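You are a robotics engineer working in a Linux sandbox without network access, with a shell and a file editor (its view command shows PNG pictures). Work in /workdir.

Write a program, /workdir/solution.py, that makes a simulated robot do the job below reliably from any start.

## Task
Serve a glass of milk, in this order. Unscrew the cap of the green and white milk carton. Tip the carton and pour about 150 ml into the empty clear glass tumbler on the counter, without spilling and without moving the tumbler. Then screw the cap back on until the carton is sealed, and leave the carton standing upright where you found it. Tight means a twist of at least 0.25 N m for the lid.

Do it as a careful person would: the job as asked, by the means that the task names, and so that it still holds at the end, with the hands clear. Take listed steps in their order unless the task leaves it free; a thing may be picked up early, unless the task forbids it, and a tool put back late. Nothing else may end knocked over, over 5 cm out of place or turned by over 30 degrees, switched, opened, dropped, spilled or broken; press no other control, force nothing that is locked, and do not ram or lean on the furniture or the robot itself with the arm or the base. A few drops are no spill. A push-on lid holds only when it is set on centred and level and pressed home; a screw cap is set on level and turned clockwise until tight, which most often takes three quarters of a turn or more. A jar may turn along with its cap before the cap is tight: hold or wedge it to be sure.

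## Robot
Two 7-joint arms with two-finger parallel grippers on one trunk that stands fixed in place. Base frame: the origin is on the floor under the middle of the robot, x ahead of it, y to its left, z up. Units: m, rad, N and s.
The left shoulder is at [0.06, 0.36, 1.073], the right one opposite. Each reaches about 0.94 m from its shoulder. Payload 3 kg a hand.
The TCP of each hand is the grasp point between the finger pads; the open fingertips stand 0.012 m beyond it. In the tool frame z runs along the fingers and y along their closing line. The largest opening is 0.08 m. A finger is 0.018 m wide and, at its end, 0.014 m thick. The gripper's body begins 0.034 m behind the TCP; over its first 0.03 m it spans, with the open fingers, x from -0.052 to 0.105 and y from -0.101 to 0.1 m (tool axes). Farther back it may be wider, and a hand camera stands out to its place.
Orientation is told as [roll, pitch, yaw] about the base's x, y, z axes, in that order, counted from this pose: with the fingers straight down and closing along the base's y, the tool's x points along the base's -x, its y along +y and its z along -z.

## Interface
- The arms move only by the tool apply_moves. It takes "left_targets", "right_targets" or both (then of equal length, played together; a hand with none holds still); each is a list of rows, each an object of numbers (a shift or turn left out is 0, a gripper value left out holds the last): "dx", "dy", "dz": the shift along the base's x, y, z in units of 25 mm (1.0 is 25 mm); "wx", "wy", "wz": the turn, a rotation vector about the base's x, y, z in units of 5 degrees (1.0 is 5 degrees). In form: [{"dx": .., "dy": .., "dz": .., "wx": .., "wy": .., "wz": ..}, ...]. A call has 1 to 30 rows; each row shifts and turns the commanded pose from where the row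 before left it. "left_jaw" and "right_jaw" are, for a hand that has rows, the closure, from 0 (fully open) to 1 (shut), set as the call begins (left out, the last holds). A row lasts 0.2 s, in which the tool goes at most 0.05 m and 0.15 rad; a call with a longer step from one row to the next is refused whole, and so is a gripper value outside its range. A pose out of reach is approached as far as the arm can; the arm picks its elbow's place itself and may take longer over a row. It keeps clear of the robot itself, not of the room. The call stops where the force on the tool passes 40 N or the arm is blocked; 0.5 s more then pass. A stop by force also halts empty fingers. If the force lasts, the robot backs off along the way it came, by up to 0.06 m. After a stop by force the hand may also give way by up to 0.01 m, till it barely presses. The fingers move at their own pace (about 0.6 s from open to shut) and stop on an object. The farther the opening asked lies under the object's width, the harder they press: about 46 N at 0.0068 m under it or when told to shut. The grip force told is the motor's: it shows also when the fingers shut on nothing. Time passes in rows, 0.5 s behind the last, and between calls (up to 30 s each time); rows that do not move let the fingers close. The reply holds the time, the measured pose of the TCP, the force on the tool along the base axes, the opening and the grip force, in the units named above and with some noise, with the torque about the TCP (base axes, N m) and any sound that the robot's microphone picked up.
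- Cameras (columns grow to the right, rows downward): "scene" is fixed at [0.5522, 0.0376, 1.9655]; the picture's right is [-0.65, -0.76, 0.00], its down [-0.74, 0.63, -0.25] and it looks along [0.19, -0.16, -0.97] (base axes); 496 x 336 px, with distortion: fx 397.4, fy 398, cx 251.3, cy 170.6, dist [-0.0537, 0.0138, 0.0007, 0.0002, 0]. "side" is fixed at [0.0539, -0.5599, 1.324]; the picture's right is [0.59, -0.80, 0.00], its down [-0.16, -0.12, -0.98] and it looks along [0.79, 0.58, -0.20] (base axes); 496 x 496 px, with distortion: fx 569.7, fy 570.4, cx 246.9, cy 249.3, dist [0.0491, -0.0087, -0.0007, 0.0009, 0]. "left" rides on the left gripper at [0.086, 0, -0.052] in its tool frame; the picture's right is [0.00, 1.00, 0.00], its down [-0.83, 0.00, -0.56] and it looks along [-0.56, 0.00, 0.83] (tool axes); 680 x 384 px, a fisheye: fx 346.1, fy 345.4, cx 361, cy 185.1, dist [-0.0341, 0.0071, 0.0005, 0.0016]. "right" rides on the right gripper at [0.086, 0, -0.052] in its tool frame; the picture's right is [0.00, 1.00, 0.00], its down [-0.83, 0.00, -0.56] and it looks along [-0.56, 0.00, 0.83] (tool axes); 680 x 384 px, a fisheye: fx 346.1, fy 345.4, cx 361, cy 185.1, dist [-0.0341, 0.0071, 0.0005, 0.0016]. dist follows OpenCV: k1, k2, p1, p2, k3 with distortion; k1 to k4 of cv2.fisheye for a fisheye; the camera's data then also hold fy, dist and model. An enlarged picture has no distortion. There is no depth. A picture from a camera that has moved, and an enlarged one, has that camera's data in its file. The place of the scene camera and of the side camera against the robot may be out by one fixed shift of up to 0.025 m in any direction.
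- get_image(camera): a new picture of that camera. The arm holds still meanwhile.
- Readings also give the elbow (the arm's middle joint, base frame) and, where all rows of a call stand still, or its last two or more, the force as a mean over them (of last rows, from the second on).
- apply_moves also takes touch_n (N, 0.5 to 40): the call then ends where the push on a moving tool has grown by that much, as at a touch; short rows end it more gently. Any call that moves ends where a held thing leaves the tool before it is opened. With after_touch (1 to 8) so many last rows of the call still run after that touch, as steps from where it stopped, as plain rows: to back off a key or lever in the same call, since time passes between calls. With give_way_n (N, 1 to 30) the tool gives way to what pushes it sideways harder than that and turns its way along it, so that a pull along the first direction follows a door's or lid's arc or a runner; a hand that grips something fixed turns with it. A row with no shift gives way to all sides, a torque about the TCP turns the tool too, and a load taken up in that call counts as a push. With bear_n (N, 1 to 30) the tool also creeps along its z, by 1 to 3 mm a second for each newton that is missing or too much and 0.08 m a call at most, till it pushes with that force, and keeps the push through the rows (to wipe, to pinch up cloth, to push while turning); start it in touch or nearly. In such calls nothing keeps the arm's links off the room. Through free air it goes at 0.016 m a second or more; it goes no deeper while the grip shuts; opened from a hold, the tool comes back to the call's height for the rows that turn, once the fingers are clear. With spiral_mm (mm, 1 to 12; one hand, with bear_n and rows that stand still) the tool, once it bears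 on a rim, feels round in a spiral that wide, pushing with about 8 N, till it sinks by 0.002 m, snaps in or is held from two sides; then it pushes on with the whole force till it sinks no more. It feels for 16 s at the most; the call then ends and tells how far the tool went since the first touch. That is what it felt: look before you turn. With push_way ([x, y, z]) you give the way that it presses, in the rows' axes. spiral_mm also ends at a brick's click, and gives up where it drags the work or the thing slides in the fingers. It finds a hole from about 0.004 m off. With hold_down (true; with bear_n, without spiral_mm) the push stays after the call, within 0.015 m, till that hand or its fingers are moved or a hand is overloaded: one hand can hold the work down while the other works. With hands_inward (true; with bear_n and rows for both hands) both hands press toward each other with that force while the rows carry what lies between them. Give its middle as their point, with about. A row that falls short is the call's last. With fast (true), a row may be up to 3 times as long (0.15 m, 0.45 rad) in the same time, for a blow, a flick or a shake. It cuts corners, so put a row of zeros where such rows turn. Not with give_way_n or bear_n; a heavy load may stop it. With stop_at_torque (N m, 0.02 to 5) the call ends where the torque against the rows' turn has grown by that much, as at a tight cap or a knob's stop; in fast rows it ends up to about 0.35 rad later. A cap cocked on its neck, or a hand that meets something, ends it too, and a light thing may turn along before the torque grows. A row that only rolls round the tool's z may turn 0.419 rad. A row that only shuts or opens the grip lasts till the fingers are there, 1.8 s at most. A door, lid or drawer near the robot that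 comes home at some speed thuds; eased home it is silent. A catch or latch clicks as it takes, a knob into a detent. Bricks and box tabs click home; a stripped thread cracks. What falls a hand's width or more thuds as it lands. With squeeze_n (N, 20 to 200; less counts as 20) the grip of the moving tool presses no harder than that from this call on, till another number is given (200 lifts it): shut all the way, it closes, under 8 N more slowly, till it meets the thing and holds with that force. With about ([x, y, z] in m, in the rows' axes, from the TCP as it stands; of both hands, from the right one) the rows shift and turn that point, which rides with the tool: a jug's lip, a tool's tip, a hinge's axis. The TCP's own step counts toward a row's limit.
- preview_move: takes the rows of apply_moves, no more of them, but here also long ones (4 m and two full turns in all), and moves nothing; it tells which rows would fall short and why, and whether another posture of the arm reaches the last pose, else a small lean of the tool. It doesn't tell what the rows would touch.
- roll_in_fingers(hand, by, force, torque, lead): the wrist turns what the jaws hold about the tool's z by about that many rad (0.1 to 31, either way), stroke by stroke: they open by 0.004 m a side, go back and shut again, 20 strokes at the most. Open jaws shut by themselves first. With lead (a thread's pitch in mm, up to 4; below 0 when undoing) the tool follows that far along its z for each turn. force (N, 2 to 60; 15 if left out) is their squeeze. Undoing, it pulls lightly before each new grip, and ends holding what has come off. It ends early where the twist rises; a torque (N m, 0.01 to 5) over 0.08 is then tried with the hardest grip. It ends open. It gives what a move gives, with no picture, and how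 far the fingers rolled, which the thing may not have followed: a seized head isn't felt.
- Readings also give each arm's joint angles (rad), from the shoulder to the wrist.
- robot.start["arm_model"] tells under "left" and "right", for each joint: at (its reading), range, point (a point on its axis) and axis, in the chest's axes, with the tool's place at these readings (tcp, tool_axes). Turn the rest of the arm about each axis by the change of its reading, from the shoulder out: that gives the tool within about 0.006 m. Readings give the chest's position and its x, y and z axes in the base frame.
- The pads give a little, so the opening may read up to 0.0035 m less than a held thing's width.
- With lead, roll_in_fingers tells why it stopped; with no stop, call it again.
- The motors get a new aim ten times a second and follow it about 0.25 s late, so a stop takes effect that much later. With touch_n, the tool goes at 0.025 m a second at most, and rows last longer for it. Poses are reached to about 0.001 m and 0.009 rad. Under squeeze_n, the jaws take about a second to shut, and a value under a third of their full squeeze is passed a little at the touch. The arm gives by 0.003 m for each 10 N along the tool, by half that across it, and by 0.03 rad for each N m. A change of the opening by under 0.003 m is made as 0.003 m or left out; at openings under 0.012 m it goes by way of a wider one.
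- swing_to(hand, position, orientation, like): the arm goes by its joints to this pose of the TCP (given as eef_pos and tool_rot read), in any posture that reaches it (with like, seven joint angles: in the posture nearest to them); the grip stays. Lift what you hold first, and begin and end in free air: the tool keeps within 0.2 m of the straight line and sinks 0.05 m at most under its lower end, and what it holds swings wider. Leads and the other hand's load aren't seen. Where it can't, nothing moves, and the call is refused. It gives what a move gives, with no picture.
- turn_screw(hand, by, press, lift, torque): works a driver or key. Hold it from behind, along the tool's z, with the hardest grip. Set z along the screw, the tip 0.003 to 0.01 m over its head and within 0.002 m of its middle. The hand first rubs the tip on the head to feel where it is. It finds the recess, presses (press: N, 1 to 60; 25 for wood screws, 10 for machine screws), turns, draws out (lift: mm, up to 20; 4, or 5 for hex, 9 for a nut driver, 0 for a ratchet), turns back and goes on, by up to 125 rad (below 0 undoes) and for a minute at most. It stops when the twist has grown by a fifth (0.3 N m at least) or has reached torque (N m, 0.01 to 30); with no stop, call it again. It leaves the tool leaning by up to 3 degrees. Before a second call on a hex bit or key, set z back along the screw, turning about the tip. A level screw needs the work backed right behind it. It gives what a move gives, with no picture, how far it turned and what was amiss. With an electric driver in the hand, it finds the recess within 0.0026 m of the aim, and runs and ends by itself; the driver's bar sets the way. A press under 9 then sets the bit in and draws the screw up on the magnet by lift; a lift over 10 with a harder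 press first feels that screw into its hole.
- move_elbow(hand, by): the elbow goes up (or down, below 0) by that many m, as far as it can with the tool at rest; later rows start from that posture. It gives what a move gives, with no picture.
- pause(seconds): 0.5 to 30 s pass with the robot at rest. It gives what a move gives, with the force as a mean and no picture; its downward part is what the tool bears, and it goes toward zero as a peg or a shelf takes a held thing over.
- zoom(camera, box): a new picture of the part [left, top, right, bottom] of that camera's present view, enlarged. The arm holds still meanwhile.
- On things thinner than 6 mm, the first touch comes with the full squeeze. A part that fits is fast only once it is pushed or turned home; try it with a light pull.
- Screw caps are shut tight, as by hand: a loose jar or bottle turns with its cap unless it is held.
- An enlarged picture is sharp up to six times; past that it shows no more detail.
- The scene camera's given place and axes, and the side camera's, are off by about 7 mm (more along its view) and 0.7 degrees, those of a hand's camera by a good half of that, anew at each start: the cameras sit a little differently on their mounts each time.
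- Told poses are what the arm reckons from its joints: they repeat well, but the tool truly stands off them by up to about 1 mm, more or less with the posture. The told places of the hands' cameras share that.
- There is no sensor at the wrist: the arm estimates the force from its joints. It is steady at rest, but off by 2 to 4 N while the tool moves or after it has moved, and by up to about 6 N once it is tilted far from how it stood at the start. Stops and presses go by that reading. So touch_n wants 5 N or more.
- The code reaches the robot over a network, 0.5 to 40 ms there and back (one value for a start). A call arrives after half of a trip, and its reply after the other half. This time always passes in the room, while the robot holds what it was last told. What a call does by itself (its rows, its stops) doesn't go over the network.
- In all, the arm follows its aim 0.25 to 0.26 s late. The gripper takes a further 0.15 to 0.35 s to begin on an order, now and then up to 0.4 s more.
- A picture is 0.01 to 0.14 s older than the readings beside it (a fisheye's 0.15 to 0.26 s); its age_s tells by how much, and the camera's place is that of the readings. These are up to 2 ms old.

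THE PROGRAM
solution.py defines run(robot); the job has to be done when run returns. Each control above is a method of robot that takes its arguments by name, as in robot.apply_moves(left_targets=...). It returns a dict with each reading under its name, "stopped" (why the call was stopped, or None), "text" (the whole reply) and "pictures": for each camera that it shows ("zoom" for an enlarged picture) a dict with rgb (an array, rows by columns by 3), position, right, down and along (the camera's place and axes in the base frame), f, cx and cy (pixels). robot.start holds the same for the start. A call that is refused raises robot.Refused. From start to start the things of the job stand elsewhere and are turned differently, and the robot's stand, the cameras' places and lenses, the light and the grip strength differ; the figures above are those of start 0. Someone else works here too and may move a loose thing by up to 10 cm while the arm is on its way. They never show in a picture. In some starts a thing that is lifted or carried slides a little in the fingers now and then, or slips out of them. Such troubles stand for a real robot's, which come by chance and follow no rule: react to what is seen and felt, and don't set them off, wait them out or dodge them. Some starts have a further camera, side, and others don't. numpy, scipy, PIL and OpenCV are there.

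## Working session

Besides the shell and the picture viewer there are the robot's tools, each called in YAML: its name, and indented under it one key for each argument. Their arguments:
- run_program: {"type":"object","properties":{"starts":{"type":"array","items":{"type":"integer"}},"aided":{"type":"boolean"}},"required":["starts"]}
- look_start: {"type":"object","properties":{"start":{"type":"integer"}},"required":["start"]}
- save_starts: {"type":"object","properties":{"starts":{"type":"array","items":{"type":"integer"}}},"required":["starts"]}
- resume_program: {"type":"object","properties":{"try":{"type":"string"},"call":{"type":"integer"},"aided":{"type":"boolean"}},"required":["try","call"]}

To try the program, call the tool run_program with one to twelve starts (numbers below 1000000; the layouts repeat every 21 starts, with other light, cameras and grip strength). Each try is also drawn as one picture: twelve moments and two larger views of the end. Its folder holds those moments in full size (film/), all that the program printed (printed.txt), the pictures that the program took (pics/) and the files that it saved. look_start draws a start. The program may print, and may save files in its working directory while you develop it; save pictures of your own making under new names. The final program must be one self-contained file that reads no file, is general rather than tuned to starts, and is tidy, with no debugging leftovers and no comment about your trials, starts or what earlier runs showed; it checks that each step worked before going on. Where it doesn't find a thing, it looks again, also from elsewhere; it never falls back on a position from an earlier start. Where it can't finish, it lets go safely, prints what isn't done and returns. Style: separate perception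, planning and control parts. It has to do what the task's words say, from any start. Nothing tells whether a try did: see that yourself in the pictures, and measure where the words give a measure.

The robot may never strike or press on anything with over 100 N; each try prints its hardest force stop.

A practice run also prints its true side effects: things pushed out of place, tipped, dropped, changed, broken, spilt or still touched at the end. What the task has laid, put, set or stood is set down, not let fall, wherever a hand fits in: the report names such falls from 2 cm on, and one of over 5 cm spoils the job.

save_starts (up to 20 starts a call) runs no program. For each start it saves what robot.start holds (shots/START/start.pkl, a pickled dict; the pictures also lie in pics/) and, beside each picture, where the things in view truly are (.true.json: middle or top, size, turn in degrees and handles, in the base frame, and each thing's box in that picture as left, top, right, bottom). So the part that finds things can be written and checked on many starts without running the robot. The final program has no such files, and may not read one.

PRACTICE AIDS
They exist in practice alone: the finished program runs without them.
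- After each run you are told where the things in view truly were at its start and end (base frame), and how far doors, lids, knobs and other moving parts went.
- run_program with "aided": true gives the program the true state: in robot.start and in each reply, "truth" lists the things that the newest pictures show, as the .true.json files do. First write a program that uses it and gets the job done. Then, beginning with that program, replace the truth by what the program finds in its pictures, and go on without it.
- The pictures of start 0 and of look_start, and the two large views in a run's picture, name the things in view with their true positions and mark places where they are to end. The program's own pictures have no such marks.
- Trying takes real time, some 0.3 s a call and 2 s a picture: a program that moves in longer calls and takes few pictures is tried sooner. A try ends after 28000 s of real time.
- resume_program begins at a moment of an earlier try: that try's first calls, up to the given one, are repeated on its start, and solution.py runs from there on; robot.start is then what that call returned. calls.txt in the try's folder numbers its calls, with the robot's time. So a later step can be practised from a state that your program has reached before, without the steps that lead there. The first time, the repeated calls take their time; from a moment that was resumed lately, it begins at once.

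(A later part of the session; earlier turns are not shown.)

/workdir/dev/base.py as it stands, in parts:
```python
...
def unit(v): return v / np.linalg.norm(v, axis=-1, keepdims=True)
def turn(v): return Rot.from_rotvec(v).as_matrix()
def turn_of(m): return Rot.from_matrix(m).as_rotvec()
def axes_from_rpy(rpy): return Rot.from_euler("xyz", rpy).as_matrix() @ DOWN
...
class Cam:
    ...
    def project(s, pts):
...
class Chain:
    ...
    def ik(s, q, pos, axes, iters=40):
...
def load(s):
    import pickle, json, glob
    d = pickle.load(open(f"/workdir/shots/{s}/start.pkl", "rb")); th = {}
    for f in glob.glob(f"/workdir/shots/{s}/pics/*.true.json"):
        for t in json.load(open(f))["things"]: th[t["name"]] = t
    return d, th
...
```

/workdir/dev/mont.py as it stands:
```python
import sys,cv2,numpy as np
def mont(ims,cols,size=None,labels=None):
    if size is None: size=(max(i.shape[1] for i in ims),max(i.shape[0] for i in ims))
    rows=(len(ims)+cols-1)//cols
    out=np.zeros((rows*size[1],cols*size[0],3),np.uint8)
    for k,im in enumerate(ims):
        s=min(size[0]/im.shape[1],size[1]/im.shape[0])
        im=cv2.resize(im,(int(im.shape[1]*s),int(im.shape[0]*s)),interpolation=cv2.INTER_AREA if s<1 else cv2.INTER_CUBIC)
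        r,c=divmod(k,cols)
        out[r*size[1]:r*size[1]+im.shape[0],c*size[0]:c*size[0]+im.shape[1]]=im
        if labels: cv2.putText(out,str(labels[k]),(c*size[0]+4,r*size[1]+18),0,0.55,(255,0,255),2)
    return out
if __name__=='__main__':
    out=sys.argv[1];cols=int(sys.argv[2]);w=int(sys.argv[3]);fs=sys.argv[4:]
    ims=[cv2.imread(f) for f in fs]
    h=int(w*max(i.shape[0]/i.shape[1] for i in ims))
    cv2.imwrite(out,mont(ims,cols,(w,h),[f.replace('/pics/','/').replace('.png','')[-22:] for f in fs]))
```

resume_program:
  try: "003_start2"
  call: 30
  aided: true

```text
start 2: the program ran to its end; ended at 113 s after 42 calls; force stops 0; side effects: milk carton is still touched; milk carton/cap is still touched; picture: runs/005_start2/film.png
truly, at the start (base frame, m): milk carton middle [0.743, -0.019, 1.016], turned 15.0 degrees; tumbler middle [0.779, -0.161, 0.946], turned -161.0 degrees; lid middle [0.743, -0.019, 1.131], turned 15.0 degrees
truly, at the end (base frame, m): milk carton middle [0.754, -0.071, 1.029], turned 15.0 degrees; tumbler middle [0.779, -0.161, 0.946], turned -161.0 degrees; lid middle [0.727, -0.265, 1.078], turned -172.0 degrees; microwave door middle [0.928, -0.224, 1.041], turned to 0.0 degrees (shut 0.0, open 100.0); microwave power dial middle [0.9, -0.453, 1.094], turned to 180.0 degrees (shut 0.0, open 180.0); microwave timer dial middle [0.9, -0.453, 0.997], turned to 0.0 degrees (shut 0.0, open 300.0); black pitcher lid middle [1.04, 0.075, 0.91], turned -78.0 degrees; steel tumbler middle [0.978, 0.228, 0.999], turned -90.0 degrees; microwave turntable middle [1.094, -0.232, 0.948], turned to 0.0 degrees (shut 0.0, open 90.0); wooden spoon middle [0.9, 0.285, 0.907], turned -180.0 degrees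; green beaker middle [0.976, 0.302, 0.987], turned -90.0 degrees; yellow spoon middle [0.979, 0.294, 1.052], turned 0.0 degrees
truly, parts that move: microwave door turns from 0 (shut) to 100 (open) degrees: 0 at the start, 0 to 0 on the way, 0 at the end; microwave power dial turns from 0 (shut) to 180 (open) degrees: 180 at the start, 180 to 180 on the way, 180 at the end; microwave timer dial turns from 0 (shut) to 300 (open) degrees: 0 at the start, 0 to 0 on the way, 0 at the end; microwave turntable turns from 0 (shut) to 90 (open) degrees: 0 at the start, 0 to 0 on the way, 0 at the end
1.028] r [-1.574, 0.103, 1.831] q [0.39, 0.77, 0.44, 1.53, -2.17, 1.28, -2.37] F [0.3, 2.0, -7.4] M [0.05, -0.2, -0.17] w 0.0665 51.4 
84 {'name': 'tumbler', 'centre': [0.779, -0.161, 0.946], 'size': [0.08, 0.078, 0.092], 'yaw': -161.0, 'tilt': 0, 'foot_top_z': [0.9, 0.992]} []
101.6 pause l p [0.7486, -0.0598, 1.028] r [-1.574, 0.103, 1.831] q [0.39, 0.77, 0.44, 1.53, -2.17, 1.28, -2.37] F [0.3, 1.9, -7.3] M [0.06, -0.2, -0.16] w 0.0665 51.1 
102.6 move e=[-0.4  0.8 -0.6] a=0.006 l p [0.7474, -0.0593, 1.0309] r [-1.565, 0.07, 1.831] q [0.39, 0.76, 0.44, 1.53, -2.16, 1.28, -2.4] F [0.2, 0.4, -7.6] M [0.15, -0.21, -0.04] w 0.0665 51.0 
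86 {'name': 'tumbler', 'centre': [0.779, -0.161, 0.946], 'size': [0.08, 0.078, 0.092], 'yaw': -161.0, 'tilt': 0, 'foot_top_z': [0.9, 0.992]} []
104.1 pause l p [0.7474, -0.0594, 1.031] r [-1.565, 0.07, 1.831] q [0.39, 0.76, 0.44, 1.53, -2.16, 1.28, -2.4] F [0.2, 0.5, -7.2] M [0.16, -0.2, -0.05] w 0.0665 50.5 
105.0 move e=[-0.4 -0.2  0.6] a=0.007 l p [0.7475, -0.0605, 1.0353] r [-1.576, 0.04, 1.831] q [0.4, 0.75, 0.44, 1.53, -2.16, 1.28, -2.44] F [-0.3, 0.4, -7.9] M [0.27, -0.19, -0.06] w 0.0665 50.5 
88 {'name': 'tumbler', 'centre': [0.779, -0.161, 0.946], 'size': [0.08, 0.078, 0.092], 'yaw': -161.0, 'tilt': 0, 'foot_top_z': [0.9, 0.992]} []
106.5 pause l p [0.7476, -0.0604, 1.0351] r [-1.576, 0.04, 1.831] q [0.4, 0.75, 0.44, 1.53, -2.16, 1.28, -2.44] F [-0.2, 0.4, -7.3] M [0.27, -0.16, -0.05] w 0.0665 50.6 
107.5 move e=[-0.6  0.2  1. ] a=0.005 l p [0.7474, -0.0604, 1.039] r [-1.566, -0.002, 1.831] q [0.4, 0.74, 0.43, 1.53, -2.15, 1.27, -2.49] F [0.4, 1.5, -6.3] M [0.29, -0.15, -0.1] w 0.0665 50.9 
90 {'name': 'tumbler', 'centre': [0.779, -0.161, 0.946], 'size': [0.08, 0.078, 0.092], 'yaw': -161.0, 'tilt': 0, 'foot_top_z': [0.9, 0.992]} []
109.0 pause l p [0.7475, -0.0603, 1.0387] r [-1.567, -0.002, 1.831] q [0.4, 0.74, 0.43, 1.53, -2.15, 1.27, -2.49] F [0.5, 1.6, -6.0] M [0.3, -0.16, -0.1] w 0.0665 50.3 
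111.1 move e=[ 0.1 -0.  -0.1] a=0.003 l p [0.7519, -0.0748, 1.0283] r [-1.569, 0.7, 1.836] q [0.37, 0.82, 0.5, 1.46, -2.2, 1.31, -1.82] F [0.1, 1.0, -6.5] M [0.11, -0.29, -0.03] w 0.0664 50.5 
113.5 move e=[ 0.5 -0.6 -0.1] a=0.010 l p [0.7516, -0.0728, 1.0519] r [-1.445, 1.561, 1.962] q [0.29, 0.81, 0.61, 1.48, -2.23, 1.34, -1.01] F [-0.5, 0.5, -6.6] M [0.45, -0.05, 0.09] w 0.0664 50.6 
{'name': 'tumbler', 'centre': [0.779, -0.161, 0.946], 'size': [0.08, 0.078, 0.092], 'yaw': -161.0, 'tilt': 0, 'foot_top_z': [0.9, 0.992]}
```

```bash
cd /workdir/runs/005_start2; grep -E "^[0-9.]+ (move).* r p" printed.txt | cut -c1-200;  python3 ../../dev/mont.py ../../v/a.png 3 600 $(ls pics/*right.png | tail -11) pics/*zoom.png; python3 - <<'E'
import cv2,glob,sys
sys.path.insert(0,'/workdir/dev')
from mont import mont
fs=sorted(glob.glob('pics/*right.png'))[-11:]+glob.glob('pics/*zoom.png')
cv2.imwrite('/workdir/v/a.png',mont([cv2.imread(f)[0:330,160:560] if 'right' in f else cv2.imread(f) for f in fs],4,(450,371),[f[5:] for f in fs]))
E
```

```text
69.1 move e=[-0.6  0.3 -1.2] a=0.006 r p [0.5494, -0.2997, 1.2488] r [-0.014, -0.002, 2.522] q [-0.2, -0.22, 0.28, 1.85, 0.07, 1.5, -2.46] F [0.4, 0.1, 0.0] M [0.08, -0.14, 0.01] w 0.026 50.4 
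73.7 move e=[-0.7  0.8  1.3] a=0.006 r p [0.5493, -0.3492, 1.2513] r [0.0, 0.003, 0.595] q [-0.44, -0.24, 0.4, 1.84, 0.09, 1.52, -0.65] F [0.5, 1.7, 0.1] M [-0.13, -0.08, -0.01] w 0.026 50.8 
76.8 move e=[1.2 0.3 0.4] a=0.005 r p [0.7259, -0.2674, 1.0836] r [0.002, -0.48, 1.101] q [-0.35, 0.28, 0.45, 1.8, 0.38, 0.88, -1.25] F [1.5, -0.3, 0.8] M [0.19, 0.11, 0.07] w 0.026 50.2 
```

View /workdir/v/a.png

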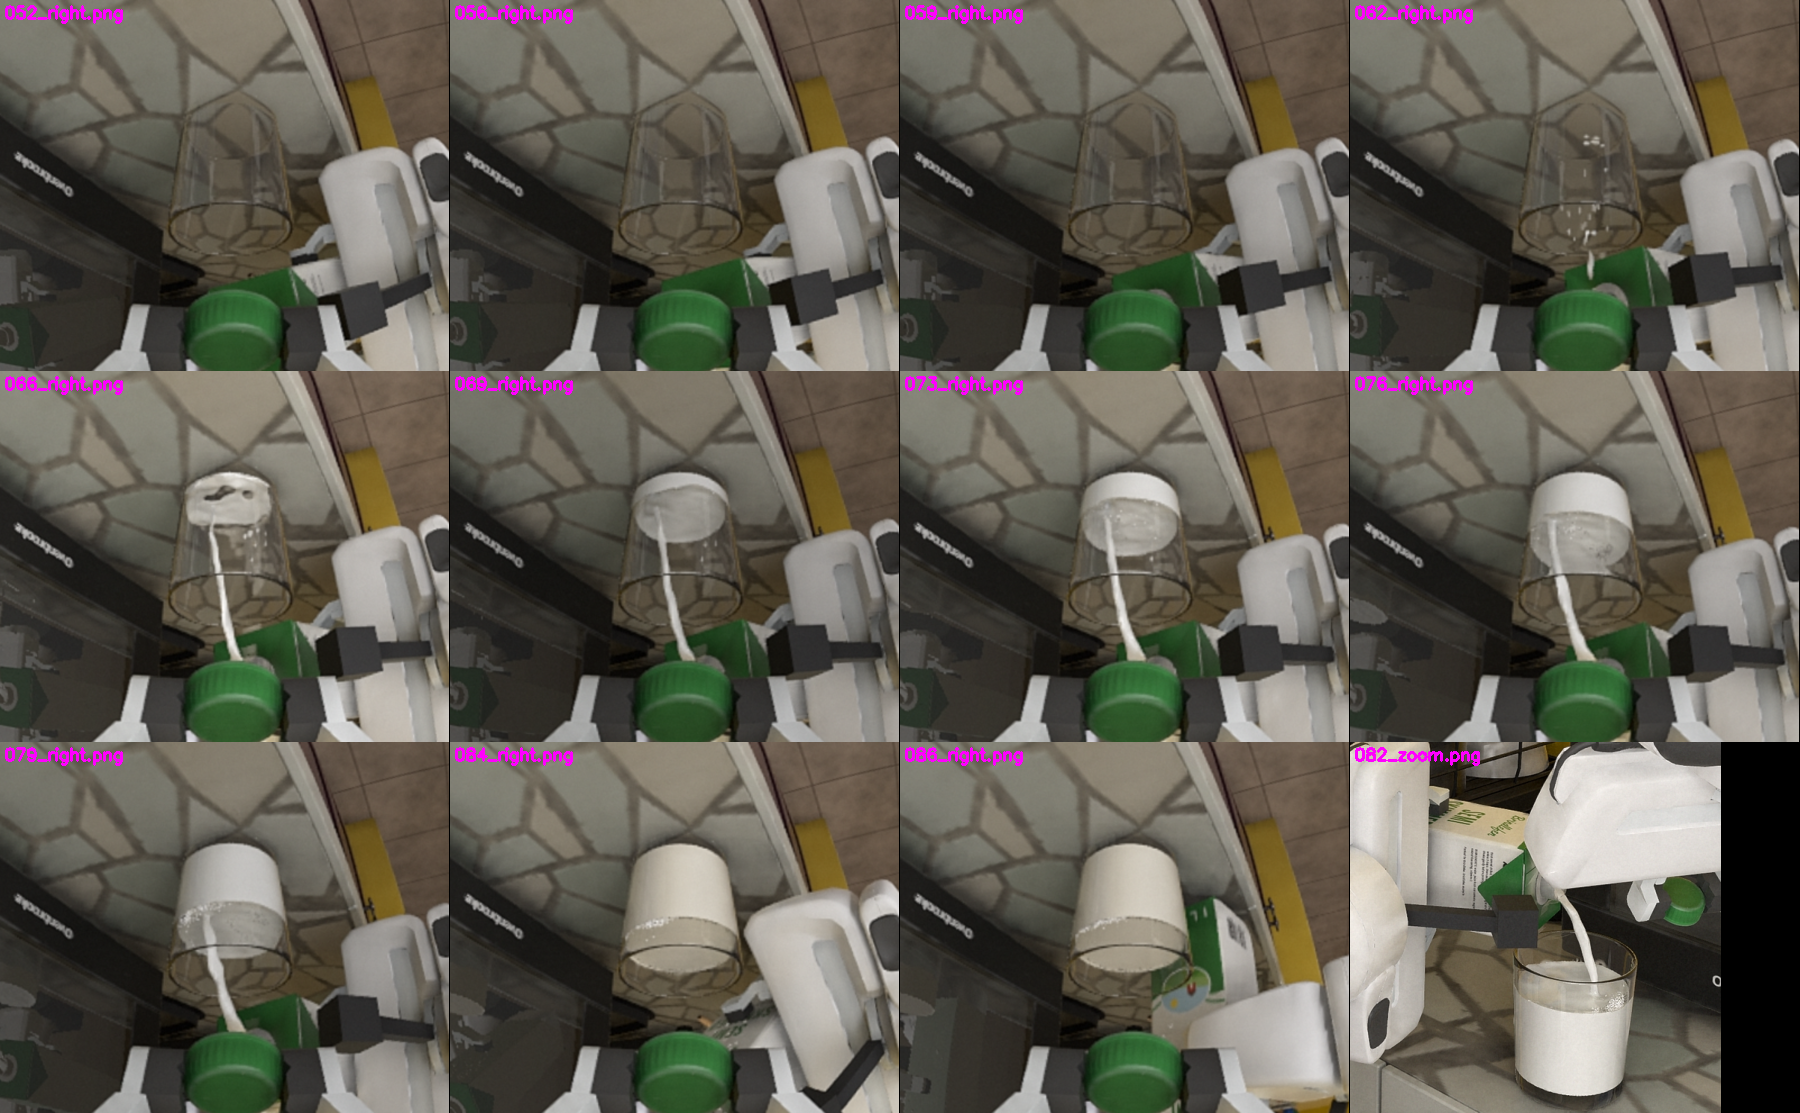

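```bash
cd /workdir/dev; cat > t3.py <<'E'
from base import *
import re,json
np.set_printoptions(precision=2,suppress=True,linewidth=200)
d,th=load(2)
for hand in ('left','right'):
  ch=Chain(d,hand); L=[]
  for f in ('003','005'):
    for l in open(f'../runs/{f}_start2/printed.txt'):
        m=re.search(r'(move|swing).* %s p (\[.*?\]) r (\[.*?\]) q (\[.*?\])'%hand[0],l)
        if m: L.append([np.array(json.loads(m.group(k))) for k in(2,3,4)])
  q=L[0][2][None]
  for i,(a,b) in enumerate(zip(L,L[1:])):
    if hand=='right': q=a[2][None]
    Ra,Rb=axes_from_rpy(a[1]),axes_from_rpy(b[1]); w=turn_of(Rb@Ra.T)
    for t in np.linspace(0,1,11): q,e=ch.ik(q,a[0]+t*(b[0]-a[0]),turn(w*t)@Ra,5)
    if i<9 or i>16: print(hand,q[0],b[2],np.abs(q[0]-b[2]).max().round(2))
E
python3 t3.py; cat > t4.py <<'E'
from base import *
import json
from mont import mont
def pic(f):
    p=json.load(open(f+'.json')); p['rgb']=cv2.imread(f+'.png')[...,::-1].copy(); return Cam(p)
ims=[]
for n in ('052','086'):
    cam=pic(f'../runs/005_start2/pics/{n}_right'); G=np.array([0.779,-0.161,0.9])
    v=unit((G-cam.pos)*[1,1,0]); r=np.cross(v,Z)
    a,h=np.meshgrid(np.arange(-0.06,0.06,0.0002),np.arange(0.13,-0.04,-0.0002))
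    P=G+a[...,None]*r+h[...,None]*Z
    im=cv2.remap(cam.rgb[...,::-1].copy(),cam.project(P).astype(np.float32),None,cv2.INTER_CUBIC)
    im=cv2.convertScaleAbs(im,alpha=1.5 if n=='052' else 1.1)
    for rad,z in((0.039,0.092),(0.032,0.008),(0.037,0.07)):
        for t in np.arange(0,6.28,0.15):
            p=G+[rad*np.cos(t),rad*np.sin(t),z]; dd=p-cam.pos; p=cam.pos+dd*((G-cam.pos)@v)/(dd@v)-G
            cv2.circle(im,(int((p@r+0.06)/0.0002),int((0.13-p[2])/0.0002)),1,(0,0,255),-1)
    ims.append(im)
cv2.imwrite('../v/a.png',mont(ims,2))
E
python3 t4.py
```

```text
left [ 0.29  0.52  0.71  1.99 -2.06  1.55 -0.79] [ 0.27  0.52  0.73  2.   -2.07  1.56 -0.8 ] 0.02
left [ 0.23  0.6   0.64  1.84 -2.18  1.41 -0.85] [ 0.21  0.61  0.66  1.84 -2.19  1.41 -0.85] 0.02
left [ 0.2   0.69  0.6   1.69 -2.25  1.32 -0.88] [ 0.18  0.7   0.63  1.69 -2.26  1.34 -0.89] 0.03
left [ 0.19  0.66  0.61  1.69 -2.22  1.31 -0.91] [ 0.17  0.67  0.64  1.69 -2.23  1.32 -0.92] 0.03
left [ 0.17  0.38  0.69  2.09 -2.08  1.41 -0.77] [ 0.14  0.39  0.73  2.09 -2.09  1.42 -0.77] 0.04
left [ 0.29  0.81  0.61  1.49 -2.23  1.34 -0.99] [ 0.27  0.81  0.63  1.49 -2.24  1.34 -1.  ] 0.02
left [ 0.32  0.78  0.56  1.5  -2.2   1.31 -1.41] [ 0.32  0.78  0.56  1.5  -2.2   1.31 -1.41] 0.0
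left [ 0.36  0.81  0.51  1.47 -2.2   1.3  -1.74] [ 0.35  0.81  0.53  1.48 -2.21  1.31 -1.74] 0.02
left [ 0.38  0.81  0.48  1.49 -2.19  1.31 -1.96] [ 0.38  0.81  0.48  1.5  -2.19  1.31 -1.96] 0.01
left [ 0.4   0.74  0.42  1.53 -2.14  1.26 -2.49] [ 0.4   0.74  0.43  1.53 -2.15  1.27 -2.49] 0.01
left [ 0.38  0.82  0.5   1.46 -2.19  1.31 -1.82] [ 0.37  0.82  0.5   1.46 -2.2   1.31 -1.82] 0.01
left [ 0.29  0.81  0.61  1.48 -2.23  1.34 -1.01] [ 0.29  0.81  0.61  1.48 -2.23  1.34 -1.01] 0.0
right [ 0.49  0.66  0.22  0.5  -0.15  1.99 -0.6 ] [ 0.51  0.71  0.2   0.4  -0.14  2.04 -0.61] 0.1
right [ 0.61  1.2   0.19  0.12 -0.23  2.29 -0.69] [ 0.43  0.39  0.19  1.21 -0.07  1.55 -0.61] 1.09
right [ 0.42  0.37  0.19  1.35 -0.07  1.43 -0.61] [ 0.42  0.37  0.19  1.35 -0.07  1.43 -0.61] 0.0
right [ 0.19  0.44  0.53  1.17 -0.2   1.59 -3.34] [ 0.16  0.45  0.57  1.17 -0.22  1.59 -3.33] 0.04
right [-0.23 -0.22  0.3   1.85  0.08  1.5  -2.46] [-0.2  -0.22  0.28  1.85  0.07  1.5  -2.46] 0.03
right [-0.42 -0.23  0.39  1.84  0.08  1.52 -0.64] [-0.44 -0.24  0.4   1.84  0.09  1.52 -0.65] 0.02
right [-0.37  0.28  0.47  1.8   0.37  0.88 -1.24] [-0.35  0.28  0.45  1.8   0.38  0.88 -1.25] 0.02
```

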